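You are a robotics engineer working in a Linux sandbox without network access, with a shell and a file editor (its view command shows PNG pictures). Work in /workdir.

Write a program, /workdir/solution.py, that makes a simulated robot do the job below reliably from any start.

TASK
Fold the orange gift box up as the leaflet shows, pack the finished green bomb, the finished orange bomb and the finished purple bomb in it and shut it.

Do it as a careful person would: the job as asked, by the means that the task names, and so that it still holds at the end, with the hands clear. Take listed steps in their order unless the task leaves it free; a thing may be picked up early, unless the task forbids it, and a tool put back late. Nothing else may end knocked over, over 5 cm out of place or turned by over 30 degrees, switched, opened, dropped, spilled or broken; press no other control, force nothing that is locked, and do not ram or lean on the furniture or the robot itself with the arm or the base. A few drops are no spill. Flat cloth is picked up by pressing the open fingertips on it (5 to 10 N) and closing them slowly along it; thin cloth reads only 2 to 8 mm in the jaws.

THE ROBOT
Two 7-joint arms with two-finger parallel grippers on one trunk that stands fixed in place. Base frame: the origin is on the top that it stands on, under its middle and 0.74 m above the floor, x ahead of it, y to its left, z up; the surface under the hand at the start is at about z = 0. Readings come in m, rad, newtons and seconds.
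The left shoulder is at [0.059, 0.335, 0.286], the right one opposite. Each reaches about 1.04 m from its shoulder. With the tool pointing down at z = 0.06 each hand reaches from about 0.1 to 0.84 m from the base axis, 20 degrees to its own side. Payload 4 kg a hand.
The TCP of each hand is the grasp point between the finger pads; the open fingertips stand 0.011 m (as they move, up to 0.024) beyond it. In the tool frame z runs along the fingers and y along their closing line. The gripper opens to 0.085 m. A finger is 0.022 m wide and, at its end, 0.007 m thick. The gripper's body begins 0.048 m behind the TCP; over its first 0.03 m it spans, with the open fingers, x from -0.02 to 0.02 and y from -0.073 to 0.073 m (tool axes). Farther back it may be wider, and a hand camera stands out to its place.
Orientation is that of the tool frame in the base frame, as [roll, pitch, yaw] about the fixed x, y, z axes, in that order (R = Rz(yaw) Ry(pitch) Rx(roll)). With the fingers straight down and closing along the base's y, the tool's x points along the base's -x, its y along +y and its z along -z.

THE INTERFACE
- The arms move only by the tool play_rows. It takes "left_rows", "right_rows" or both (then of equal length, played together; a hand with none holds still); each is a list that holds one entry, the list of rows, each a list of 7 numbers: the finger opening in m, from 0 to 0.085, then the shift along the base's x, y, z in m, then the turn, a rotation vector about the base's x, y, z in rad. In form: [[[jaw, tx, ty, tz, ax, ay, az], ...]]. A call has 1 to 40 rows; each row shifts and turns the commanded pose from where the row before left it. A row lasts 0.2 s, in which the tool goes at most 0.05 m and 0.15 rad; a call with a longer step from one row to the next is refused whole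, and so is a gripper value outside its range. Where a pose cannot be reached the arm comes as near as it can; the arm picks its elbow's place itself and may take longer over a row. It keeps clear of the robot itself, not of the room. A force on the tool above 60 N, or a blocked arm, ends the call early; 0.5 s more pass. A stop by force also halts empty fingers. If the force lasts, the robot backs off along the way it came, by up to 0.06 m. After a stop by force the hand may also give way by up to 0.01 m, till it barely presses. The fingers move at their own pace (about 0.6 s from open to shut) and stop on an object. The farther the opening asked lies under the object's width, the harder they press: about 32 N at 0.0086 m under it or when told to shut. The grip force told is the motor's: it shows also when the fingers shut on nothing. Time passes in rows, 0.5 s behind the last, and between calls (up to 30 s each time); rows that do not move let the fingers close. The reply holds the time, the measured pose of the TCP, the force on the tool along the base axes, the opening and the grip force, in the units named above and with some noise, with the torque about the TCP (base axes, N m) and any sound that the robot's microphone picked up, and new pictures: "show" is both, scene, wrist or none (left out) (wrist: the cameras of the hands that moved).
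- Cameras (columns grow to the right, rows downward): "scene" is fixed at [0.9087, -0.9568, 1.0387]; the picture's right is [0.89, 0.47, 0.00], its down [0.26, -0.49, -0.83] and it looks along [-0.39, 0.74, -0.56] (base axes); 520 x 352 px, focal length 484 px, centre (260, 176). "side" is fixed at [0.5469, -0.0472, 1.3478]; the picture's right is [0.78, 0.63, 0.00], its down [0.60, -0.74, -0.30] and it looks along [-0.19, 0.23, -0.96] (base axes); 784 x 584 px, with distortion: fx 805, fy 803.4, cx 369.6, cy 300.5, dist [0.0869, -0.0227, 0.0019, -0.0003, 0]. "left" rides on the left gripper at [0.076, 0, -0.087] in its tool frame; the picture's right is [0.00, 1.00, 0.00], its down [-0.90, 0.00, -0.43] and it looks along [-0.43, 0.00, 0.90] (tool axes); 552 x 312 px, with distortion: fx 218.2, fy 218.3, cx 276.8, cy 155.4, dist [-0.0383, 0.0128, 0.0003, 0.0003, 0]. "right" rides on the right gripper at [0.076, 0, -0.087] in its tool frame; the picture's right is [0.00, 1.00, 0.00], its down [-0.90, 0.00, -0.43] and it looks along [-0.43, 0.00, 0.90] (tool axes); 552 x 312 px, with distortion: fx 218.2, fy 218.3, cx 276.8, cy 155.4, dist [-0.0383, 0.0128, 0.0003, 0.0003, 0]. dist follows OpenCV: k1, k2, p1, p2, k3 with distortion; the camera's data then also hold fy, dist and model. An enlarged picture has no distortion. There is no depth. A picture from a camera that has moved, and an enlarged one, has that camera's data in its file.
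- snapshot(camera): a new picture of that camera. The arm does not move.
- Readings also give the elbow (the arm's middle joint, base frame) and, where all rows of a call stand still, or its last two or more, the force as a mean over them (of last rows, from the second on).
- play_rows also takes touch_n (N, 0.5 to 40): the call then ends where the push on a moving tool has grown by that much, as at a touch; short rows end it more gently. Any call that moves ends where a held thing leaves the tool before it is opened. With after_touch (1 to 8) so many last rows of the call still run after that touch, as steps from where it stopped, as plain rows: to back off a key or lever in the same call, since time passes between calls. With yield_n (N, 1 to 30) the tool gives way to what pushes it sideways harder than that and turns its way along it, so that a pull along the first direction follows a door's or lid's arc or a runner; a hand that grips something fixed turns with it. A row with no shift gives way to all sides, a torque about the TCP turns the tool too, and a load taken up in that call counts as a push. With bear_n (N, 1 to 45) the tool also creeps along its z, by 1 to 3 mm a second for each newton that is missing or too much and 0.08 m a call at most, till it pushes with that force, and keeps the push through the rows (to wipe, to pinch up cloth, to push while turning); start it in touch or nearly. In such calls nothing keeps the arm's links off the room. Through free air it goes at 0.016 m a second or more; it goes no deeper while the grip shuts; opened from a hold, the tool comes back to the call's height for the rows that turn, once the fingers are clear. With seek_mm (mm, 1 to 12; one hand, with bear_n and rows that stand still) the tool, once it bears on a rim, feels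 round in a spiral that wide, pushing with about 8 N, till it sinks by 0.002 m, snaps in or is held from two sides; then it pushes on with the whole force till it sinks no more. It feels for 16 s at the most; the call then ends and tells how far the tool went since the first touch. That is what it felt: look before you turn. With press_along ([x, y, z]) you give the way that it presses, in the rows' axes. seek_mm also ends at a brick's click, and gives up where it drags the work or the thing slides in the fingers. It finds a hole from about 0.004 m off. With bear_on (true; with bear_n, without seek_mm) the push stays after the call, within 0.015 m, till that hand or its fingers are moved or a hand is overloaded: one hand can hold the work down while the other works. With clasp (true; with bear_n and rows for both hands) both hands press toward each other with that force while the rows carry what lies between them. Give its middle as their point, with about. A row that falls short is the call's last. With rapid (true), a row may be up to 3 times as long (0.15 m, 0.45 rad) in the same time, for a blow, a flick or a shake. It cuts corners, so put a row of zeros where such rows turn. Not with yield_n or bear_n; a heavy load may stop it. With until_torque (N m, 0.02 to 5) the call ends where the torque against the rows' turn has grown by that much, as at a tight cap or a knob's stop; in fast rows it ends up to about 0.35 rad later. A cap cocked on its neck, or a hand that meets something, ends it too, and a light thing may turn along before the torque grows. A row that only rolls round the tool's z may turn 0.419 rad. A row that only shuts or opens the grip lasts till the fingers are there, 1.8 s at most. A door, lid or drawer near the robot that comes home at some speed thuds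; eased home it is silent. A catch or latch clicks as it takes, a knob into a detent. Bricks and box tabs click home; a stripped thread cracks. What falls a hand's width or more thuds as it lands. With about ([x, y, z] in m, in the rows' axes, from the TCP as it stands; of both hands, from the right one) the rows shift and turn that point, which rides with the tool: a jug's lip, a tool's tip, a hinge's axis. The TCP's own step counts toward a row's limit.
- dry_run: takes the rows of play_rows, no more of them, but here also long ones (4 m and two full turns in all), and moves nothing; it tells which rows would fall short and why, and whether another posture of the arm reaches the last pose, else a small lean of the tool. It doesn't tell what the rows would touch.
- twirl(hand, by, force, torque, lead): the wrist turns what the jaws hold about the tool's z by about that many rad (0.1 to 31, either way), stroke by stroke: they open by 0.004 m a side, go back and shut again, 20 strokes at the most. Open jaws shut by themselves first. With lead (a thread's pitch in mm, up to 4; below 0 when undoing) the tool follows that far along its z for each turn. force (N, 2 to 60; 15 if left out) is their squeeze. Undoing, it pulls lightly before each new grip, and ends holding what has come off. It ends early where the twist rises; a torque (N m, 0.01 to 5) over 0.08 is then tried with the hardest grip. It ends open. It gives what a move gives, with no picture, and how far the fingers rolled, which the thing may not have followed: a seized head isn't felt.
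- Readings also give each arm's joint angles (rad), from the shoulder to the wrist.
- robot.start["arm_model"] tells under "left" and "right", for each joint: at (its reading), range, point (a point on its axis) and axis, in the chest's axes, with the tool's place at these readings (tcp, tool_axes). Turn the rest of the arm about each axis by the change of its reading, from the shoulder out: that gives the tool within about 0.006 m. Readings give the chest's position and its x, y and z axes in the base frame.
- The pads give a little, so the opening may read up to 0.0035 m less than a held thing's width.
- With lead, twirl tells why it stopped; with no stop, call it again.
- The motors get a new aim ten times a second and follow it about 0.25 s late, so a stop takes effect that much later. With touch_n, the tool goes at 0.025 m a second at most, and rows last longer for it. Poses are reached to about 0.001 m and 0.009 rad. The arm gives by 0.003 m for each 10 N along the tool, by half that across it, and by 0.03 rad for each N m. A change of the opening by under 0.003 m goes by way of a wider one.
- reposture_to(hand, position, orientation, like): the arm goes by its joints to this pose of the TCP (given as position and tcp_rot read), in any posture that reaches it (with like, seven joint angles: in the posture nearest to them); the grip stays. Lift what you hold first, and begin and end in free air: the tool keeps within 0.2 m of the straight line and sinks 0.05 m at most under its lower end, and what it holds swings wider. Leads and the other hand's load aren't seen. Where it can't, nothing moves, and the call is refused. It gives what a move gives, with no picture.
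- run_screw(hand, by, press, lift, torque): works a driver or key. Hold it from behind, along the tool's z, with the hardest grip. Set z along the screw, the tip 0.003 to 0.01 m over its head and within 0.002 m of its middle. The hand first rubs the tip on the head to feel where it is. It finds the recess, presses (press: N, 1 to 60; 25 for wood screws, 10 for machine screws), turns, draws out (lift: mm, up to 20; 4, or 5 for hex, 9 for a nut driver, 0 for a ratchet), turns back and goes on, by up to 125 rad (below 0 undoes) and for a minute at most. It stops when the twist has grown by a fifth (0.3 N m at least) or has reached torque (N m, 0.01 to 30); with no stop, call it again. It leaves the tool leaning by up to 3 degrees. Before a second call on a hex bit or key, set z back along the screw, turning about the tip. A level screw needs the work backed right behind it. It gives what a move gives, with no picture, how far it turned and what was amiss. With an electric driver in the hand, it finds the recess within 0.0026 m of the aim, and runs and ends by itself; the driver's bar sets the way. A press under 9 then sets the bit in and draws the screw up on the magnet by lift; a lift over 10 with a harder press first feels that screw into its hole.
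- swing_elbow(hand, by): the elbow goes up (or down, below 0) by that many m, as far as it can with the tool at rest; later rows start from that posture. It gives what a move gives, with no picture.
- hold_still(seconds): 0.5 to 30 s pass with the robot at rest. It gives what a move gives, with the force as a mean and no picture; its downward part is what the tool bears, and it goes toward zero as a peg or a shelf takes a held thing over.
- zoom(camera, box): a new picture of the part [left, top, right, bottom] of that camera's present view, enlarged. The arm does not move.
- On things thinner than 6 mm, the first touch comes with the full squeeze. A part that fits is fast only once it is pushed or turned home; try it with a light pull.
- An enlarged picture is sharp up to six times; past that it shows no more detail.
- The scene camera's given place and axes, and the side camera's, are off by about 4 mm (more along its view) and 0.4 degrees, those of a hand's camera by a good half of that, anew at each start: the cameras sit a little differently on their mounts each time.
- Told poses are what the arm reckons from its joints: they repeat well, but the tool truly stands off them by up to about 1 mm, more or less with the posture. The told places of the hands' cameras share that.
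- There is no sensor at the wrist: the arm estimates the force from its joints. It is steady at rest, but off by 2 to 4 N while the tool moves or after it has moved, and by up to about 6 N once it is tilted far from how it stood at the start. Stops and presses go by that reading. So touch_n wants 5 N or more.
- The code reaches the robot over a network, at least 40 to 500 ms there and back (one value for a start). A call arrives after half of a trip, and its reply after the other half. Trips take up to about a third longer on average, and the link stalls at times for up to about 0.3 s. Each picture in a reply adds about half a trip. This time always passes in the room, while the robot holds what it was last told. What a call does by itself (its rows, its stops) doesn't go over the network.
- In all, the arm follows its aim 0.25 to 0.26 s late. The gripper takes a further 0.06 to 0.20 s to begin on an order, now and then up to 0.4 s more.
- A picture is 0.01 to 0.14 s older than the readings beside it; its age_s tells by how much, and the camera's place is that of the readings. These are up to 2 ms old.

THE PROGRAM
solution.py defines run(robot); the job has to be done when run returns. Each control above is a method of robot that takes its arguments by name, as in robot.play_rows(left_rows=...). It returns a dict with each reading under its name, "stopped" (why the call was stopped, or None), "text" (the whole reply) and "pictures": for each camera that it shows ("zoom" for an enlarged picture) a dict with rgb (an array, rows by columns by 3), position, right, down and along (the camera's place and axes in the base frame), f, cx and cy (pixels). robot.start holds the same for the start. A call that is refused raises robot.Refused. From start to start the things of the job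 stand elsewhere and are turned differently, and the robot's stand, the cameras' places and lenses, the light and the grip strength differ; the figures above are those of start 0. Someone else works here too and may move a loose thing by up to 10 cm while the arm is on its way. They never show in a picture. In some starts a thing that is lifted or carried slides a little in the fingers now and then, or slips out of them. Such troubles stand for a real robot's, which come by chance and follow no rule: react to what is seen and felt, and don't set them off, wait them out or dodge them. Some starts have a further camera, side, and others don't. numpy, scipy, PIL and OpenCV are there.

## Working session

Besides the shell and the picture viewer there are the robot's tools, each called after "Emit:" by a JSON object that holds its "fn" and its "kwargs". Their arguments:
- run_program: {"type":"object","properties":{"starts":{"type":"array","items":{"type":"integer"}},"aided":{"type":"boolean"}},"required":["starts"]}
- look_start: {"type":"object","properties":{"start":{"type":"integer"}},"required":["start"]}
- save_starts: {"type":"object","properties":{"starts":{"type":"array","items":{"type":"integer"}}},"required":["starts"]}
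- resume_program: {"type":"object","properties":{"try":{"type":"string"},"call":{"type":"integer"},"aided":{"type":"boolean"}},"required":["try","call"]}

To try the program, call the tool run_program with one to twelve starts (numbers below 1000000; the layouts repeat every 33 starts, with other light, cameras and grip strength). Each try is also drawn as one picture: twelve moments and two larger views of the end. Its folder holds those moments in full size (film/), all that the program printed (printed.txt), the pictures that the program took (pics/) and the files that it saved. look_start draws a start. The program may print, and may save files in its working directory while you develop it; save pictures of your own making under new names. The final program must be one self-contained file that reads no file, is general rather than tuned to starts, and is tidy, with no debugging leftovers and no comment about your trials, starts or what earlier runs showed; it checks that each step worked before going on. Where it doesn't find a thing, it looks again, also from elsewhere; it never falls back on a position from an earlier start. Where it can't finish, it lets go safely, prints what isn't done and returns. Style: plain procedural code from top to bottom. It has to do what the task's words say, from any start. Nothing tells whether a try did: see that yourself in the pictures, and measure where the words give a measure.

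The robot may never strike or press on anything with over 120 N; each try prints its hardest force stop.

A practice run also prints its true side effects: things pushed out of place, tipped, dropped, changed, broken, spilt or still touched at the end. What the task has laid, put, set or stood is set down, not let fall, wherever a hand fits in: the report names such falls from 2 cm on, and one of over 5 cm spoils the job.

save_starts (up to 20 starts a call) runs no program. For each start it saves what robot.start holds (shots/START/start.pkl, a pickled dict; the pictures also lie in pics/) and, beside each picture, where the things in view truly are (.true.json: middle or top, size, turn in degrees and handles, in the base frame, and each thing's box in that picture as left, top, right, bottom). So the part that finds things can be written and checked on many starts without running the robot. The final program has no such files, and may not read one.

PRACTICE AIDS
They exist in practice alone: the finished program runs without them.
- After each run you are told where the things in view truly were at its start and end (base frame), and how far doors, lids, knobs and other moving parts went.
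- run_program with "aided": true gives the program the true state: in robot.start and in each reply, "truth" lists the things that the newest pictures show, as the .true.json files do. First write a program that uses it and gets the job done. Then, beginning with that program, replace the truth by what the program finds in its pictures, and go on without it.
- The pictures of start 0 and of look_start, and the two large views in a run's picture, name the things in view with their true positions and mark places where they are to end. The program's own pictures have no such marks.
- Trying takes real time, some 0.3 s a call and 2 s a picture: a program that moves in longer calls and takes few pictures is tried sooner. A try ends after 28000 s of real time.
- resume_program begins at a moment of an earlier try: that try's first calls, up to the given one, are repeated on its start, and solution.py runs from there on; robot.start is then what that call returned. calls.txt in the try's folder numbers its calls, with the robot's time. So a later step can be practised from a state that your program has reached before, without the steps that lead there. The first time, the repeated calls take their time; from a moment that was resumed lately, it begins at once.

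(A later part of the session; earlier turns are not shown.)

```bash
cd /workdir; cat src/a_core.py src/b_model.py
```

```text
import re
from types import SimpleNamespace

import cv2
import numpy as np
from scipy import ndimage, optimize
from scipy.spatial.transform import Rotation

HANDS = ('left', 'right')
SHOULDER = {'left': np.array([60., 330., 286.]), 'right': np.array([60., -330., 286.])}
UPPER_ARM, FOREARM, WRIST_BACK = 421., 314., 309.5

# The robot, its latest readings, the hands' commanded poses and what is known of the scene.
S = SimpleNamespace(robot=None, last=None, aim={}, holder=None, clicked=False, rehearsal=None,
                    box=None, angles={}, mounts={}, bombs={}, table=None, things=[], robot_parts=[])


class Failed(Exception):
    """A step could not be done."""


# ---------------------------------------------------------------- geometry (mm and degrees)

def sin(a):
    return np.sin(np.radians(a))


def cos(a):
    return np.cos(np.radians(a))


def angle_of(x, y):
    return np.degrees(np.arctan2(y, x))


def wrap(a):
    return (a + 180) % 360 - 180


def turn(x=0., y=0., z=0.):
    return Rotation.from_rotvec([x, y, z], degrees=True).as_matrix()


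def pointing_down(yaw):
    return np.array([[cos(yaw), sin(yaw), 0], [sin(yaw), -cos(yaw), 0], [0, 0, -1.]])


def to_world(points, box=None):
    x, y, yaw = S.box if box is None else box
    return np.asarray(points, float) @ turn(z=yaw).T + [x, y, 0]


def to_box(points, box=None):
    x, y, yaw = S.box if box is None else box
    return (np.asarray(points, float) - [x, y, 0]) @ turn(z=yaw)


def tip_length(gap):
    """How far the fingertips stand beyond the TCP."""
    return 24 - np.sqrt(57 ** 2 - 5 ** 2) + np.sqrt(57 ** 2 - (gap / 2 - 5) ** 2)


def world_pose(point, axes, gap=0., x=0., y=0.):
    """The pose (TCP, axes, opening) that puts the point (x, y) of the fingertips' plane at `point`."""
    return np.asarray(point, float) - axes @ [x, y, tip_length(gap)], axes, gap


def at(side, X, Y, Z, yaw=-90, lean=0, fwd=0, gap=0, x=0, y=0):
    """A pose in the box's frame, mirrored for side -1; the hand leans outward by `lean` and to the front by `fwd`."""
    axes = turn(z=S.box[2]) @ turn(y=side * lean) @ turn(x=fwd) @ pointing_down(yaw if side > 0 else 180 - yaw)
    return world_pose(to_world([side * X, Y, Z]), axes, gap, x, side * y)


def ready(side):
    """Where a hand waits beside the box and has it in view."""
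    return at(side, 200, -50, 220, yaw=-20, lean=20)


def backed(pose, distance):
    """The pose drawn back along the fingers."""
    return pose[0] - distance * pose[1][:, 2], pose[1], pose[2]


def shifted(pose, dx=0., dy=0., dz=0., gap=None):
    return pose[0] + [dx, dy, dz], pose[1], pose[2] if gap is None else gap


# ---------------------------------------------------------------- motion

def measured(hand):
    axes = Rotation.from_euler('xyz', S.last[hand + '_tcp_rot']).as_matrix()
    return 1000 * np.array(S.last[hand + '_position']), axes, 1000 * S.last[hand + '_finger_gap']


def tip(hand):
    """Where the fingertips' middle is, in the box's frame."""
    place, axes, gap = measured(hand)
    return to_box(place + axes[:, 2] * tip_length(gap))


def force(hand):
    return np.array(S.last[hand + '_contact_force']) @ turn(z=S.box[2])


def sync(hand):
    place, axes, gap = measured(hand)
    S.aim[hand] = place, axes, S.aim[hand][2] if hand in S.aim else min(max(gap, 0), 85)


def split(hand, pose):
    """A pose's tilt (a rotation vector) and yaw, the yaw unwound as the wrist has to hold it."""
    place, axes, _ = pose
    yaw = angle_of(axes[0, 0] - axes[1, 1], axes[1, 0] + axes[0, 1])
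    reach = place - WRIST_BACK * axes[:, 2] - SHOULDER[hand]
    outward = angle_of(reach[0], reach[1])
    tilt = Rotation.from_matrix(axes @ pointing_down(yaw).T).as_rotvec(degrees=True)
    return tilt, outward + wrap(yaw - outward)


def rows_for(keys, step):
    """Rows that take the hands through keys: dicts of hand -> pose, with 'rows' for a least number of rows."""
    hands = [hand for hand in HANDS if any(hand in key for key in keys)]
    rows, owners = {hand: [] for hand in hands}, []
    now = {hand: S.aim[hand] for hand in hands}
    for index, key in enumerate(keys):
        count, ends = key.get('rows', 1), {}
        for hand in hands:
            a, b = now[hand], key.get(hand, now[hand])
            (tilt_a, yaw_a), (tilt_b, yaw_b) = split(hand, a), split(hand, b)
            ends[hand] = a, b, tilt_a, tilt_b, yaw_a, yaw_b
            swing = np.linalg.norm(tilt_b - tilt_a) + abs(yaw_b - yaw_a)
            count = max(count, int(np.ceil(max(np.linalg.norm(b[0] - a[0]) / key.get('step', step), swing / 8) - 1e-6)))
        for hand in hands:
            a, b, tilt_a, tilt_b, yaw_a, yaw_b = ends[hand]
            before = a[1]
            for t in np.arange(1, count + 1) / count:
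                axes = turn(*(tilt_a + t * (tilt_b - tilt_a))) @ pointing_down(yaw_a + t * (yaw_b - yaw_a))
                gap = np.clip(a[2] + t * (b[2] - a[2]), 0, 85)
                spin = Rotation.from_matrix(axes @ before.T).as_rotvec()
                rows[hand].append([float(v) for v in (gap / 1000, *(b[0] - a[0]) / count / 1000, *spin)])
                before = axes
            now[hand] = b
        owners += [index] * count
    return rows, now, owners


def play(keys, step=40, carrying=False, roughly=False, **options):
    """Move through the keys. Returns whether a touch (or the loss of what is carried) ended the move; fails on other stops."""
    if S.rehearsal is not None:
        S.rehearsal += keys
        return False
    rows, ends, owners = rows_for(keys, step)
    for first in range(0, len(owners), 40):
        S.last = S.robot.play_rows(**{hand + '_rows': [rows[hand][first:first + 40]] for hand in rows}, **options)
        dbg_note(S.last)
        S.clicked |= 'click' in S.last['text']
        why = S.last['stopped'] or ('a pose is out of reach' if 'short by' in S.last['text'] else None)
        if not why:
            continue
        dbg_stop(why)
        for hand in rows:
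            sync(hand)
        if roughly and not S.last['stopped']:
            return False
        if 'held thing' in why and not carrying:
            row = re.search(r'row (\d+)', why)
            done = owners[min(first + (int(row.group(1)) - 1 if row else 0), len(owners) - 1)]
            goals = {hand: pose for key in keys[:done + 1] for hand, pose in key.items() if hand in HANDS}
            return play([{**keys[done], **goals}] + keys[done + 1:], step, False, roughly, **options)
        if 'held thing' in why or 'changed by' in why:
            return True
        raise Failed(why)
    S.aim.update(ends)
    return False


def move(hand, poses, **options):
    """Move one hand through poses; a pair (pose, n) takes n rows at least."""
    return play([{hand: p[0], 'rows': p[1]} if len(p) == 2 else {hand: p} for p in poses], **options)


def wait(seconds):
    if S.rehearsal is None:
        S.last = S.robot.hold_still(seconds=seconds)
        dbg_note(S.last)


def touch(hand, pose, newtons=6):
    """Creep toward the pose until something is felt; tells whether it was."""
    return move(hand, [pose], step=2, touch_n=newtons)


def hold_down(hand, pose, way, newtons=35):
    """Come by way of some poses, press the card onto the table and keep pressing while the other hand works."""
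    move(hand, way + [backed(pose, 16)])
    if S.rehearsal is not None:
        S.rehearsal += [{'pressed': pose[0] + pose[1] @ [0, y * pose[2] / 2, 24]} for y in (1, -1)]
        return
    if not touch(hand, backed(pose, -12)):
        raise Failed('the card was not felt under the hand')
    still = [[S.aim[hand][2] / 1000] + [0.] * 6] * 6
    S.last = S.robot.play_rows(**{hand + '_rows': [still]}, bear_n=newtons, bear_on=True, press_along=[0, 0, -1])
    sync(hand)
    S.holder = hand, way
    dbg('hold', hand)


def let_go():
    """Take the pressing hand off the card and back the way it came."""
    if S.holder:
        (hand, way), S.holder = S.holder, None
        move(hand, [(shifted(S.aim[hand], dz=20), 3)])
        sync(hand)
        move(hand, way[::-1] + [ready(1 if hand == arm(1) else -1)])


def begin(robot):
    S.robot, S.last, S.aim = robot, robot.start, {}
    for hand in HANDS:
        sync(hand)


def arm(side):
    """The hand on that side of the box."""
    return HANDS[0 if side * sin(S.box[2]) > 0 else 1]


def go_home():
    """Bring each hand in front of its shoulder, with the elbow up and the wrist in the middle of its range."""
    for hand in sorted(HANDS, key=lambda hand: abs(measured(hand)[0][1] - SHOULDER[hand][1])):
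        S.last = S.robot.reposture_to(hand=hand, position=[0.38, SHOULDER[hand][1] / 1000, 0.32], orientation=[np.pi, 0., 0.],
                                      like=[0., 0.1, 0., 1.65, 0., 1.4, 0.])
        sync(hand)


# ---------------------------------------------------------------- the box's shape

HALF_CARD = 1.25


def make_panels():
    """The blank's panels: name -> (parent, a point on the crease, the crease's axis, outline), as the blank lies flat."""
    def both(points):
        return points + [(-x, y) for x, y in points[::-1]]

    panels = {
        'floor': (None, None, None, both([(107, -51), (107, 51)])),
        'front': ('floor', (0, -51), (-1, 0), both([(104, -119), (104, -51)])),
        'back': ('floor', (0, 51), (1, 0), both([(104, 51), (104, 119.2)])),
        'lid': ('back', (0, 119.2), (1, 0), both([(98.5, 119.2), (98.5, 218.1)])),
        'tuck': ('lid', (0, 218.1), (1, 0), both([(94, 218.1), (94, 260), (87.5, 275.5), (72, 282)]))}
    ear = [(104, 54), (151.5, 54), (151.5, 102), (130, 117), (104, 117)]
    wing = [(96.3, 123), (104, 123), (128, 129), (148, 146), (158, 165), (158, 193), (99, 214), (96.3, 214)]
    for side in (1, -1):
        for name, parent, crease, outline in (
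                (('ear', side, 1), 'back', 104, ear),
                (('ear', side, -1), 'front', 104, [(x, -y) for x, y in ear]),
                (('wing', side), 'lid', 96.3, wing),
                (('outer', side), 'floor', 107, [(107, -52.5), (175.5, -52.5), (175.5, 52.5), (107, 52.5)]),
                (('top', side), ('outer', side), 175.5, [(175.5, -49), (181.4, -49), (181.4, 49), (175.5, 49)]),
                (('inner', side), ('top', side), 181.4, [(181.4, -49), (248.5, -46), (248.5, 46), (181.4, 49)])):
            panels[name] = parent, (side * crease, 0), (0, -side), [(side * x, y) for x, y in outline]
    return panels


PANELS = make_panels()


def folded(angles):
    """Each panel's outline in the box's frame and its normal, with the creases at these angles."""
    placed, shapes = {None: (np.eye(3), np.array([0, 0, HALF_CARD]))}, {}
    for name, (parent, point, axis, outline) in PANELS.items():
        axes, shift = placed[parent]
        if angles.get(name):
            bend, point = turn(*np.multiply(axis, angles[name])), np.array([*point, 0.])
            axes, shift = axes @ bend, shift + axes @ (point - bend @ point)
        placed[name] = axes, shift
        shapes[name] = np.array(outline) @ axes[:, :2].T + shift, axes[:, 2]
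    return shapes


def along_outline(outline, spacing):
    """Points along a closed outline, and the direction of the edge at each."""
    points, directions = [], []
    for a, b in zip(outline, np.roll(outline, -1, 0)):
        length = np.linalg.norm(b - a)
        count = max(round(length / spacing), 1)
        points.append(a + (np.arange(count)[:, None] + 0.5) / count * (b - a))
        directions.append(np.tile((b - a) / length, (count, 1)))
    return np.concatenate(points), np.concatenate(directions)


def placed_at(points, boxes):
    """Points of the box's frame in the base frame, for many poses of the box at once."""
    c, s = cos(boxes[:, 2:]), sin(boxes[:, 2:])
    X, Y = points[:, 0], points[:, 1]
    return boxes[:, :1] + c * X - s * Y, boxes[:, 1:2] + s * X + c * Y
```

```bash
cd /workdir; cat src/d_fold.py
```

```text
# ---------------------------------------------------------------- folding
# In these steps `side` is the side of the box that the working hand comes from; the other hand holds the box.

def lift_edge(hand, edge, length, squeeze):
    """Crease a flat flap by pressing a fingertip against its end and raising it, first a little and then far.

    edge(r, z) is the pose with the finger's side r from the crease and z over the table."""
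    move(hand, [edge(length + 8, 100), edge(length + 8, 30), edge(length + 8, 10)])
    level = np.clip(tip(hand)[2], -2.5, 2) if touch(hand, edge(length + 8, -6)) else -3
    dbg('touched', hand)
    r, path = length - squeeze, []
    for top, rest in ((14, 4), (46, 16)):
        arc = [edge(r * cos(a), level + r * sin(a)) for a in range(2, top + 1, 2)]
        path += [(edge(length + 6, level - 1.5), 2), (edge(r, level - 1.5), 5), (edge(r, level + 1), 2)] + arc + [(arc[-1], 8)]
        path += arc[-2:rest // 2 - 2:-1] + [(edge(length + 8, level + r * sin(rest)), 6), edge(length + 8, level + 3)]
    move(hand, path)
    dbg('lifted', hand)


def front_edge(side, r, z):
    return at(side, 40, -51 - r, z, fwd=1.5, x=-11)


def hold_back_wall(side):
    hand, pose = arm(-side), at(-side, -30, 100, 0, yaw=0, lean=30)
    hold_down(hand, pose, [shifted(pose, dz=100)])


def crease_front_wall(side, squeeze):
    lift_edge(arm(side), lambda r, z: front_edge(side, r, z), 68, squeeze)
    move(arm(side), [front_edge(side, 76, 100), ready(side)])


def crease_back_wall(side):
    """Curl the floor up by the front wall while the back wall is held down."""
    def curl(floor):
        wall, overlap = 18 + 1.25 * floor, np.interp(floor, [0, 20], [16, 22])
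        return front_edge(side, 102 * cos(floor) - 102 + 66 * cos(wall), max(102 * sin(floor) + 68 * sin(wall) - overlap, 4))

    path = [curl(a) for a in range(0, 58, 3)]
    move(arm(side), [front_edge(side, 80, 100), front_edge(side, 80, 20), front_edge(side, 76, 4)] + path + [(path[-1], 5)]
         + path[:6:-2] + [front_edge(side, 75, 100), ready(side)])


def hold_side_flap(side):
    hand, pose = arm(-side), at(-side, 175, 0, 0, yaw=0, lean=25, gap=72)
    hold_down(hand, pose, [shifted(pose, dz=130)], 42)


def behind_wall(side, X, Y, Z, back=0):
    return at(side, X, Y, Z, 180, 10, -back, y=-7)


def stand_back_wall(side):
    """Swing the back wall and the lid up by the root of the lid's wing."""
    def push(a):
        if a <= 80:
            return behind_wall(side, 110, 51 + 164 * cos(a), 160 * sin(a) - 24)
        return behind_wall(side, 110, 52 + 136 * cos(a), 2 + 136 * sin(a))

    move(arm(side), [behind_wall(side, 130, 222, 170), behind_wall(side, 110, 226, 130), behind_wall(side, 110, 226, 16)]
         + [push(a) for a in range(14, 123, 4)] + [push(a) for a in range(114, 49, -8)] + [behind_wall(side, 112, 222, 110)])
    dbg('stood', arm(side))


def fold_back_wall(side, top):
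    """Fold the back wall far over, so that it springs back to upright."""
    def push(a):
        return behind_wall(side, 50, 52 + 52 * cos(a), 2 + 52 * sin(a), np.interp(a, [110, 150], [20, 10]))

    hand = arm(side)
    under = [behind_wall(side, 60, 215, 30), behind_wall(side, 50, 150, 35, 5), behind_wall(side, 50, 100, 45, 15)]
    move(hand, [behind_wall(side, 112, 222, 110), behind_wall(side, 112, 222, 30), under[0]]
         + [(pose, 5) for pose in under[1:] + [push(90)]] + [push(a) for a in [*range(95, 131, 5), *np.linspace(132, top, 10)]])
    wait(22)
    dbg('held', hand)
    move(hand, [push(a) for a in np.arange(top - 3, 89, -6)] + under[:0:-1]
         + [behind_wall(side, 60, 170, 130), behind_wall(side, 220, 170, 170), ready(side)])


def fold_front_wall(side, top):
    def push(a):
        along, height = (52 * cos(a), 2 + 52 * sin(a)) if a > 90 else (65 * cos(a), max(68 * sin(a) - 16, 4))
        return at(side, 30, -52 - along, height, fwd=np.interp(a, [90, 150], [0, 12]), x=-11)

    hand = arm(side)
    move(hand, [at(side, 60, -132, 130, x=-11), at(side, 30, -132, 40, x=-11), at(side, 30, -132, 4, x=-11)]
         + [push(a) for a in [*range(12, 139, 6), *np.linspace(140, top, 7)]])
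    wait(22)
    dbg('held', hand)
    move(hand, [push(a) for a in np.arange(top, 60, -12)] + [at(side, 40, -100, 130), ready(side)])


def hold_floor(side, X=20, gap=66, lean=0):
    """Reach into the box from the front with the other hand and press its floor down, X off the middle."""
    pose = at(-side, X, 3, 0, lean=lean, fwd=16, gap=gap)
    hold_down(arm(-side), pose, [at(-side, X + 20, -80, 170, fwd=16, gap=gap), backed(pose, 100)], 42)


def fold_ear(side, end, top):
    """Sweep the ear of the back (end 1) or front (end -1) wall into the box and press it over.

    The fingertip pushes near the ear's foot, so that the wall is not tipped, and the hand lies low to pass the lid's wing."""
    def pose(X, Y, a=0):
        fwd = np.interp(a, [20, 110], [-5, 22] if end > 0 else [5, 0])
        yaw = np.interp(a, [100, 150], [-90, -110]) if end > 0 else -90
        return at(side, X, end * Y, np.interp(a, [60, 110], [13, 15]), yaw, np.interp(a, [60, 110], [55, 50]), fwd)

    def push(a):
        along, off = np.interp(a, [0, 30, 80, 150], [36, 36, 32, 36]), 11 * abs(cos(a)) + 4.5 * abs(sin(a)) + 1.25
        return pose(104 + along * cos(a) + off * sin(a), 51 - along * sin(a) + off * cos(a), a)

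    hand = arm(side)
    move(hand, [pose(178, 20), pose(175, 104), pose(137, 104), (pose(137, 75), 2)] + [push(a) for a in np.linspace(0, top, 15)])
    wait(6)
    dbg('ear', hand)
    move(hand, [push(a) for a in np.linspace(top - 15, 80, 5)] + [pose(178, 20, 60)])


def fold_ears(side, tops):
    """Fold the ears of one side; tops maps an ear's end to the angle that it is pressed over to."""
    hand, beside = arm(side), at(side, 190, -10, 110, lean=50, fwd=10)
    move(hand, [beside])
    for end, top in tops.items():
        fold_ear(side, end, top)
    move(hand, [beside, ready(side)])


def square_front_wall(side):
    """Push the front wall in until its ears stand on the floor."""
    def pose(X, Y, Z):
        return at(side, X, Y, Z, lean=50, fwd=12)

    move(arm(side), [pose(170, -70, 110), pose(135, -95, 50), pose(92, -85, 50), (pose(92, -61, 50), 6), (pose(92, -61, 50), 5),
                     (pose(92, -85, 50), 5), pose(170, -85, 110), ready(side)])


def square_back_wall(side, to):
    """Set the back wall to this angle by pinching the lid's wing."""
    def pose(Z, gap):
        return at(side, 132 + 0.27 * (Z - 124), 51 + Z * cos(to), Z, yaw=0, lean=15, fwd=to - 90, gap=gap)

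    move(arm(side), [at(side, 190, 10, 220, yaw=0, lean=15, gap=85), pose(200, 85), pose(124, 85), (pose(124, 0), 12), (pose(124, 0), 6),
                     (pose(124, 30), 8), pose(200, 40), at(side, 190, 10, 220, yaw=0, lean=15), ready(side)])


def crease_side(side, squeeze):
    def edge(r, z):
        return at(side, 107 + r, -22, z, 180, lean=-1.5, x=11)

    lift_edge(arm(side), edge, 141.5, squeeze)
    move(arm(side), [edge(155, 130), ready(side)])


def roll_side(side):
    """Stand a creased side flap up and roll its inner wall over the ears until the tab sits in its slot."""
    def rolling(roll):
        """The inner finger bears on the inner wall; from 90 degrees on the outer one backs the outer wall."""
        d = np.interp(roll, [0, 90, 150, 180], [42, 44, 44, 35])
        X = 107 - 5.9 * sin(roll / 2) - d * sin(roll) + 1.25 * cos(roll)
        Z = 69.75 + 5.9 * cos(roll / 2) + d * cos(roll) + 1.25 * sin(roll)
        lean = np.interp(roll, [0, 30, 80, 145, 175], [0, 0, 28, 8, 0])
        corner = np.interp(roll + lean, [0, 45, 70, 90, 110], [13, 11, 7, 4, 0])
        gap = np.interp(roll, [0, 40, 80], [0, 70, 76]) if roll <= 80 else (108.5 + np.interp(roll, [80, 120], [10, 0]) - X) / cos(lean)
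        return at(side, X, -10, Z, lean=lean, gap=gap, y=gap / 2 + corner)

    hand = arm(side)
    move(hand, [at(side, 270, -10, 130), at(side, 270, -10, 10)]
         + [at(side, 107 + 137 * cos(a), -10, max(137 * sin(a) - 22, 6), y=13) for a in range(8, 89, 4)])
    dbg('edge', hand)
    for rolls in (range(10, 81, 10), range(90, 121, 10), range(130, 151, 5), range(155, 166, 5), range(170, 181, 5)):
        move(hand, [rolling(a) for a in rolls])
    dbg('rolled', hand)
    move(hand, [(at(side, 104, -10, 35, gap=5), 5)])
    move(hand, [(at(side, 104, -10, 26, gap=5), 5), (at(side, 104, -10, 17, gap=5), 5)])
    dbg('down', hand)
    move(hand, [(at(side, 104, -10, 26, gap=26), 3), at(side, 104, -10, 110, gap=26), at(side, 150, -50, 160, gap=26), ready(side)])


def fold_wing(side, top):
    """Sweep a wing of the lid forward and press it over, so that it stays turned inward."""
    def pose(X, Y):
        return at(side, X, Y, 112, lean=52, fwd=10)

    def push(a):
        along, off = 47, 11 * abs(cos(a)) + 4.5 * abs(sin(a)) + 1.25
        return pose(96.3 + along * cos(a) + off * sin(a), 51 - along * sin(a) + off * cos(a))

    hand = arm(side)
    move(hand, [pose(200, 0), pose(195, 95), pose(150, 95)] + [push(a) for a in np.linspace(-20, top, 16)])
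    wait(5)
    move(hand, [push(a) for a in np.arange(top - 13, 70, -13)] + [pose(200, -10), ready(side)])


def crease_tuck(side, back=58, forward=35):
    """Pinch the tuck and bend it forward while the lid goes back."""
    def grip(share, gap=0., s=14):
        lid, a = -back * share, forward * share
        axes = turn(z=S.box[2]) @ turn(x=a) @ turn(y=side * 15) @ pointing_down(0 if side > 0 else 180)
        return world_pose(to_world([side * 42, 51 - 98.9 * sin(lid) - s * sin(a), 69.45 + 98.9 * cos(lid) + s * cos(a)]), axes, gap)

    hand, aside = arm(side), at(side, 200, -10, 270, yaw=0, lean=15)
    move(hand, [aside, grip(0, 50, 85), grip(0, 50), (grip(0), 5)])
    move(hand, [grip(share) for share in np.linspace(0.05, 1, 20)])
    wait(12)
    dbg('bent', hand)
    move(hand, [grip(share) for share in np.linspace(0.95, 0.5, 8)] + [(grip(0.5, 50), 4), grip(0.5, 50, 85), aside, ready(side)])
```

```bash
cd /workdir; cat src/f_shut.py src/g_main.py src/e_pack.py; cat old/f_shut_045.py
```

```text
# ---------------------------------------------------------------- shutting

def tuck_in(side, lid0, tuck0):
    """Lay the lid down by its tuck, bent in so far that it passes inside the front wall; the other hand backs the box."""
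    def on_tuck(a):
        """The fingertip on the tuck's end and then on its outer face, while the tuck points a degrees from upright."""
        tuck = np.interp(a, [lid0 + tuck0, 60, 90, 140], [tuck0, 75, 93, 121])
        lid, fwd = a - tuck, np.interp(a, [40, 110, 160, 180], [-28, 0, 8, 3])
        s, x = (63, 10) if a - fwd < 90 else (42, -11)
        Y = 53 - 98.9 * sin(lid) - s * sin(a) + 1.25 * cos(a)
        Z = 69.45 + 98.9 * cos(lid) + s * cos(a) + 1.25 * sin(a)
        return at(side, -50, Y, max(Z, 70.5), lean=5, fwd=fwd, x=x)

    pusher, stopper, first = arm(side), arm(-side), lid0 + tuck0
    play([{pusher: at(side, 200, -40, 260), stopper: at(-side, 200, -20, 90, lean=58)},
          {pusher: at(side, -50, 0, 270, lean=5), stopper: backstop(side, 160, 66)}])
    move(pusher, [shifted(on_tuck(first - 12), dz=40)] + [(on_tuck(first - a), 2) for a in (12, 8, 4, 0)]
         + [on_tuck(a) for a in np.arange(first + 3, 100, 3)])
    dbg('upright', pusher)
    stop = backstop(side, 66, 53)
    play([{pusher: on_tuck(100), stopper: backstop(side, 66, 66)}, {stopper: stop, 'rows': 5}]
         + [{pusher: on_tuck(a)} for a in range(102, 188, 2)] + [{'rows': 40}]
         + [{pusher: shifted(on_tuck(186), *(turn(z=S.box[2]) @ [0, -25, 1.5])), 'rows': 16}])
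    dbg('tucked', pusher)
    move(pusher, [at(side, -45, -80, 150, lean=8), ready(side)])


def backstop(side, X, Y):
    return at(-side, X, Y, 44, lean=62, fwd=-11, x=11)


def press_lid(side):
    hand = arm(side)
    move(hand, [at(side, 0, -15, 170, lean=8)]
         + [at(side, 0, 51 - 84 * sin(a) + 1.25 * cos(a), 70.7 + 84 * cos(a), lean=8, x=11 * np.clip((90 - a) / 15, 0, 1)) for a in range(44, 95, 3)])
    wait(15)
    move(hand, [(at(side, 0, -33, 95, lean=8), 12), at(side, 0, -33, 150, lean=8), ready(side)])


def leave_backstop(side):
    move(arm(-side), [backstop(side, 66, 70), backstop(side, 160, 70), at(-side, 200, -20, 110, lean=58), ready(-side)])


# ---------------------------------------------------------------- the job

WALLS_UP = {'front': 90, 'back': 90}
TRAY = {**WALLS_UP, **{(part, side): 90 for part in ('outer', 'top', 'inner') for side in (1, -1)}}


def angle(crease):
    return S.angles.get(crease, 0)


def held(hold, steps, creases):
    """Hold the box down, see where exactly it lies, do the steps, let go and see what the creases have come to."""
    before = S.box
    hold[0](*hold[1:])
    look()
    if apart(before, S.box) > 9:
        raise Failed('the box is no longer where it was')
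    for step, *arguments in steps:
        step(*arguments)
    let_go()
    look(*creases)


def withdraw():
    """Open the fingers a little, take both hands straight up and away."""
    S.holder = None
    for hand in HANDS:
        sync(hand)
    for attempt in range(3):
        try:
            play([{hand: shifted(S.aim[hand], gap=min(measured(hand)[2] + 12, 85)) for hand in HANDS} | {'rows': 3},
                  {hand: shifted(S.aim[hand], dz=max(300 - S.aim[hand][0][2], 0), gap=min(measured(hand)[2] + 12, 85)) for hand in HANDS}],
                 step=15, roughly=True)
            break
        except Failed:
            continue
    go_home()


def until(done, what, attempt, tries=4):
    """Repeat an attempt, which is told its number, until its result is seen."""
    for number in range(tries):
        if done():
            return
        try:
            attempt(number)
        except Failed as why:
            print(f'{what}: {why}; trying again')
            dbg('FAILED %s: %s' % (what, why))
            withdraw()
            look_from_above()
        dbg('== ' + what)
    if not done():
        raise Failed(what)


def raise_walls():
    """Stand the back and the front wall up. Returns the side of the box that the farther arm works on."""
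    rooms = {side: room_for([(hold_back_wall, -side), (crease_front_wall, -side, 6), (crease_back_wall, -side), (hold_side_flap, side),
                             (stand_back_wall, side), (fold_back_wall, side, 159), (fold_front_wall, side, 158)],
                            [{}, {'back': 25}, {'back': 60}, {'back': 155, 'lid': -10}]) for side in (1, -1)}
    side = max(rooms, key=lambda side: best_place(rooms[side])[2])

    def front_crease(number):
        make_room(rooms[side])
        held((hold_back_wall, -side), [(crease_front_wall, -side, 6 + 1.5 * number)], ['front'])

    def back_crease(number):
        make_room(rooms[side], False)
        held((hold_back_wall, -side), [(crease_back_wall, -side)], ['front', 'back', 'lid'])

    def back_wall(number):
        make_room(rooms[side], False)
        held((hold_side_flap, side), [(stand_back_wall, side)] * int(angle('back') < 50) + [(fold_back_wall, side, 158 + 2 * number)], ['back', 'lid'])

    def front_wall(number):
        make_room(rooms[side], False)
        held((hold_side_flap, side), [(fold_front_wall, side, 157 + 2 * number)], ['front'])

    until(lambda: angle('front') > 9, 'creasing the front wall', front_crease, 5)
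    until(lambda: angle('back') > 11, 'creasing the back wall', back_crease)
    until(lambda: angle('back') > 87, 'standing the back wall up', back_wall)
    until(lambda: angle('front') > 86, 'standing the front wall up', front_wall)
    return side


def turn_ears_in(side):
    def attempt(number):
        hold, step = (hold_floor, side), (fold_ears, side, {end: 165 + 3 * number for end in (1, -1) if angle(('ear', side, end)) < 84})
        make_room(room_for([hold, step], [S.angles]))
        held(hold, [step], [('ear', side, 1), ('ear', side, -1), 'front', 'back'])

    until(lambda: min(angle(('ear', side, end)) for end in (1, -1)) > 84, 'turning the ears in', attempt)


def make_side_wall(side):
    hold, parts = (hold_floor, side, 36, 16, 4), [(part, side) for part in ('outer', 'top', 'inner')]
    room = room_for([hold, (crease_side, side, 7), (square_front_wall, side), (square_back_wall, side, 88), (roll_side, side)],
                    [S.angles, {**S.angles, ('outer', side): 50}])

    def crease(number):
        make_room(room)
        held(hold, [(crease_side, side, 7 + 1.5 * number)], parts[:1] + ['front', 'back'])

    def square(number):
        make_room(room, False)
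        aim = 88.5 + number * (2 if angle('back') < 88 else -4)
        steps = [(square_front_wall, side)] * int(angle('front') < 87.5) + [(square_back_wall, side, aim)] * int(abs(angle('back') - 88.3) > 1.8)
        held(hold, steps, ['front', 'back'])

    def roll(number):
        until(lambda: angle('front') >= 87.5 and abs(angle('back') - 88.3) <= 1.8, 'squaring the walls', square)
        make_room(room, False)
        held(hold, [(roll_side, side)], parts + ['front', 'back'])

    until(lambda: angle(('outer', side)) > 8, 'creasing a side flap', crease, 5)
    until(lambda: sum(map(angle, parts)) > 260, 'rolling a side wall', roll, 1)


def turn_wing_in(side):
    def attempt(number):
        hold, step = (hold_floor, side, 22, 50), (fold_wing, side, 175 + 3 * number)
        make_room(room_for([hold, step], [S.angles]))
        held(hold, [step], [('wing', side)])

    until(lambda: angle(('wing', side)) > 88, 'turning a wing in', attempt)


def bend_tuck(side):
    def attempt(number):
        hold, step = (hold_floor, side, 22, 50), (crease_tuck, side)
        make_room(room_for([hold, step], [S.angles, {**S.angles, 'lid': -58}]))
        held(hold, [step], ['lid', 'tuck'])

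    until(lambda: angle('tuck') > 30, 'creasing the tuck', attempt, 2)


def in_box(colour):
    X, Y, Z = to_box(S.bombs[colour])
    return abs(X) < 90 and abs(Y) < 40


def pack_and_shut():
    rooms = {side: room_for([(reach_in, 1), (reach_in, -1), (tuck_in, side, -28, 45), (press_lid, side), (leave_backstop, side)], [S.angles])
             for side in (1, -1)}
    side = max(rooms, key=lambda side: best_place(rooms[side])[2])
    for colour, place in (('green', 1), ('orange', -1), ('purple', 0)):
        def attempt(number):
            make_room(rooms[side])
            pack(colour, place)
            find_bomb(colour, None)

        until(lambda: in_box(colour), f'packing the {colour} bomb', attempt)

    def shut(number):
        make_room(rooms[side])
        look('lid', 'tuck')
        tuck_in(side, angle('lid') + angle('back') - 90, angle('tuck'))
        press_lid(side)
        leave_backstop(side)
        look('lid', 'tuck')

    until(lambda: angle('lid') > 84, 'shutting the lid', shut, 1)


def run(robot):
    begin(robot)
    try:
        go_home()
        survey()
        side = raise_walls()
        turn_ears_in(side)
        turn_ears_in(-side)
        make_side_wall(-side)
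        make_side_wall(side)
        turn_wing_in(side)
        turn_wing_in(-side)
        bend_tuck(-side)
        pack_and_shut()
    except Failed as why:
        print('Not done:', why)
        withdraw()
    dbg_end()


# ---------------------------------------------------------------- packing

BOMB_RADIUS = 25.5


def around_bomb(centre, axes, gap):
    """The pose with the pads' ends just past a bomb's middle."""
    return world_pose(centre + 3.5 * axes[:, 2], axes, gap)


def way_in(X, fwd, gap):
    """The poses that bring a bomb over the front wall and down onto the box's floor."""
    axes = at(1, 0, 0, 0, fwd=fwd)[1]
    return [around_bomb(to_world([X, Y, Z]), axes, gap) for Y, Z in ((-110, 150), (-8, 138), (-3, 62), (-3, 27))]


def reach_in(side):
    move(arm(side), way_in(0, 0, 50) + way_in(0, 20, 50))


def choose_grip(centre, X):
    """The hand, its lean and its axes at the bomb that suit both the picking and the putting."""
    def worth(choice):
        hand, fwd, axes = choice
        tall = [thing for thing in S.things if thing[1] > 100] + S.robot_parts
        poses = [around_bomb(centre + [0, 0, z], axes, 50) for z in (0, 120)] + way_in(X, fwd, 50)
        swing = abs(split(hand, poses[0])[1] - split(hand, poses[-1])[1])
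        return min(40, *(hand_room(hand, *pose[:2], tall) for pose in poses)) - 0.5 * fwd - 0.03 * swing - 0.01 * abs(centre[1] - SHOULDER[hand][1])

    return max(((hand, fwd, turn(z=yaw) @ at(1, 0, 0, 0, fwd=fwd)[1]) for hand in HANDS for fwd in (0, 10, 20) for yaw in range(-180, 180, 10)), key=worth)


def holds_bomb(hand):
    return 46 < measured(hand)[2] < 56 and S.last[hand + '_grip_force'] > 1.5


def pack(colour, side):
    """Pick a bomb up, set it down near the box's middle and slide it to that side (0: leave it there)."""
    hand, fwd, axes = choose_grip(S.bombs[colour], 15 * side)
    dbg('grip %s %s %s %.0f' % (colour, hand, fwd, angle_of(*axes[:2, 0])))
    play([{other(hand): park(other(hand))}, {hand: shifted(S.aim[hand], dz=max(240 - S.aim[hand][0][2], 0))},
          {hand: around_bomb(S.bombs[colour] + [0, 0, 170], axes, 72)}])
    for height in (170, 60):
        for _ in range(3):
            aimed = S.bombs[colour]
            move(hand, [around_bomb(aimed + [0, 0, height], axes, 72)])
            find_bomb(colour, hand)
            if np.linalg.norm(S.bombs[colour] - aimed) < 10:
                break
            move(hand, [around_bomb(aimed + [0, 0, 170], axes, 72)])
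    centre = S.bombs[colour]
    move(hand, [around_bomb(centre + [0, 0, 45], axes, 72), (around_bomb(centre, axes, 72), 5), (around_bomb(centre, axes, 56), 3)])
    for gap in (52, 48, 45):
        move(hand, [(shifted(S.aim[hand], gap=gap), 4)])
        dbg('closed %s' % S.last[hand + '_grip_force'], hand)
        if S.last[hand + '_grip_force'] > 3:
            break
    path = way_in(15 * side, fwd, gap)
    if not holds_bomb(hand) or move(hand, [(shifted(S.aim[hand], dz=15), 3), shifted(S.aim[hand], dz=115)], carrying=True):
        raise Failed(f'the {colour} bomb was not picked up')
    if move(hand, path[:2], step=30, carrying=True) or not holds_bomb(hand):
        raise Failed(f'the {colour} bomb slipped')
    move(hand, [path[2], (path[3], 6)], step=25, carrying=True)
    dbg('down', hand)
    move(hand, [(shifted(path[3], gap=gap + 6), 3), shifted(path[1], gap=gap + 6)])
    if side:
        def finger(X, Z):
            return at(side, X, 0, Z, fwd=fwd, y=-7)

        move(hand, [finger(-25, 135), finger(-25, 17), (finger(37, 17), 10), finger(25, 17), finger(0, 135)])
    move(hand, [shifted(path[0], gap=0)])


# ---------------------------------------------------------------- shutting

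def fold_wing(side, hand, top=175):
    """Sweep a wing of the lid forward and press it over, so that it stays turned inward."""
    def pose(X, Y):
        return at(side, X, Y, 112, lean=52, fwd=10)

    def push(a):
        along, off = 47, 11 * abs(cos(a)) + 4.5 * abs(sin(a)) + 1.25
        return pose(96.3 + along * cos(a) + off * sin(a), 51 - along * sin(a) + off * cos(a))

    move(hand, [pose(200, 0), pose(195, 95), pose(150, 95)] + [push(a) for a in range(-20, top + 1, 13)])
    wait(5)
    dbg('wing', hand)
    dbg_view(60 * side, 0, 100, 140, az=-70, el=50)
    move(hand, [push(a) for a in range(top - 13, 70, -13)] + [pose(200, -10)])
    dbg('wing in', hand)


def crease_tuck(side, hand, back=58, forward=35):
    """Take the tuck loosely between the fingers and bend it forward while the lid goes back."""
    def grip(lid, a, gap=0., s=14):
        axes = turn(z=S.box[2]) @ turn(x=a) @ turn(y=side * 15) @ pointing_down(0 if side > 0 else 180)
        return world_pose(to_world([side * 42, 51 - 98.9 * sin(lid) - s * sin(a), 69.45 + 98.9 * cos(lid) + s * cos(a)]), axes, gap)

    move(hand, [at(side, 200, -10, 260, lean=15), grip(0, 0, 50, 85), grip(0, 0, 50), (grip(0, 0), 5)])
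    move(hand, [grip(-back * t, forward * t) for t in np.linspace(0.05, 1, 20)])
    dbg('bent', hand, 1)
    dbg_view(0, 50, 100, 180, az=0, el=10)
    wait(12)
    rest = 0.5
    move(hand, [grip(-back * t, forward * t) for t in np.linspace(0.95, rest, 8)]
         + [(grip(-back * rest, forward * rest, 50), 4), grip(-back * rest, forward * rest, 50, 85), at(side, 200, -10, 260, lean=15)])
    dbg('tuck creased', hand)


def shut_lid(side, pusher, stopper, lid0, tuck0):
    """Lay the lid down by its tuck, bent in so far that it passes inside the front wall, then press the lid home."""
    def on_tuck(a):
        """The fingertip on the tuck's end and then on its outer face, while the tuck points a degrees from upright."""
        tuck = np.interp(a, [lid0 + tuck0, 60, 90, 140], [tuck0, 75, 93, 121])
        lid, fwd = a - tuck, np.interp(a, [40, 110, 160, 180], [-28, 0, 8, 3])
        s, x = (63, 10) if a - fwd < 90 else (42, -11)
        Y = 53 - 98.9 * sin(lid) - s * sin(a) + 1.25 * cos(a)
        Z = 69.45 + 98.9 * cos(lid) + s * cos(a) + 1.25 * sin(a)
        return at(side, -50, Y, max(Z, 70.5), lean=5, fwd=fwd, x=x)

    def stop(X, Y):
        return at(-side, X, Y, 44, lean=62, fwd=-11, x=11)

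    play([{pusher: at(side, 200, -40, 260), stopper: at(-side, 200, -20, 90, lean=58)}, {pusher: at(side, -50, 0, 270, lean=5), stopper: stop(160, 66)}])
    move(pusher, [shifted(on_tuck(lid0 + tuck0 - 12), dz=40)] + [(on_tuck(lid0 + tuck0 - a), 2) for a in (12, 8, 4, 0)]
         + [on_tuck(a) for a in np.arange(lid0 + tuck0 + 3, 60, 3)])
    dbg('60', pusher)
    move(pusher, [on_tuck(a) for a in np.arange(60, 100, 3)])
    dbg('upright', pusher)
    play([{pusher: on_tuck(100), stopper: stop(66, 66)}, {stopper: stop(66, 53), 'rows': 5}])
    for first, last in ((102, 140), (140, 167), (168, 178), (178, 188)):
        play([{pusher: on_tuck(a), stopper: stop(66, 53)} for a in np.arange(first, last, 2)])
        dbg('a %d' % last, pusher)
    dbg_view(0, 0, 100, 150, az=180, el=10)
    wait(8)
    here = S.aim[pusher]
    for d in (5, 10, 15, 25):
        play([{pusher: shifted(here, *(turn(z=S.box[2]) @ [0, -d, 1.5])), stopper: stop(66, 53), 'rows': 4}])
        dbg('out %d' % d, pusher)
    dbg_look(0, 0, 70, 150)
    if A().get('TF', 0) < 95: return
    move(pusher, [at(side, -45, -75, 150, lean=8), at(side, 0, -15, 150, lean=8)])
    dbg('above', pusher)
    move(pusher, [at(side, 0, 51 - 84 * sin(a) + 1.25 * cos(a), 70.7 + 84 * cos(a), lean=8, x=11 * np.clip((90 - a) / 15, 0, 1)) for a in range(44, 95, 3)])
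    dbg('shut', pusher)
    wait(15)
    move(pusher, [(at(side, 0, -33, 95, lean=8), 12), at(side, 0, -33, 150, lean=8)])
    dbg('released', pusher)
    move(stopper, [stop(66, 66), stop(160, 66)])
```

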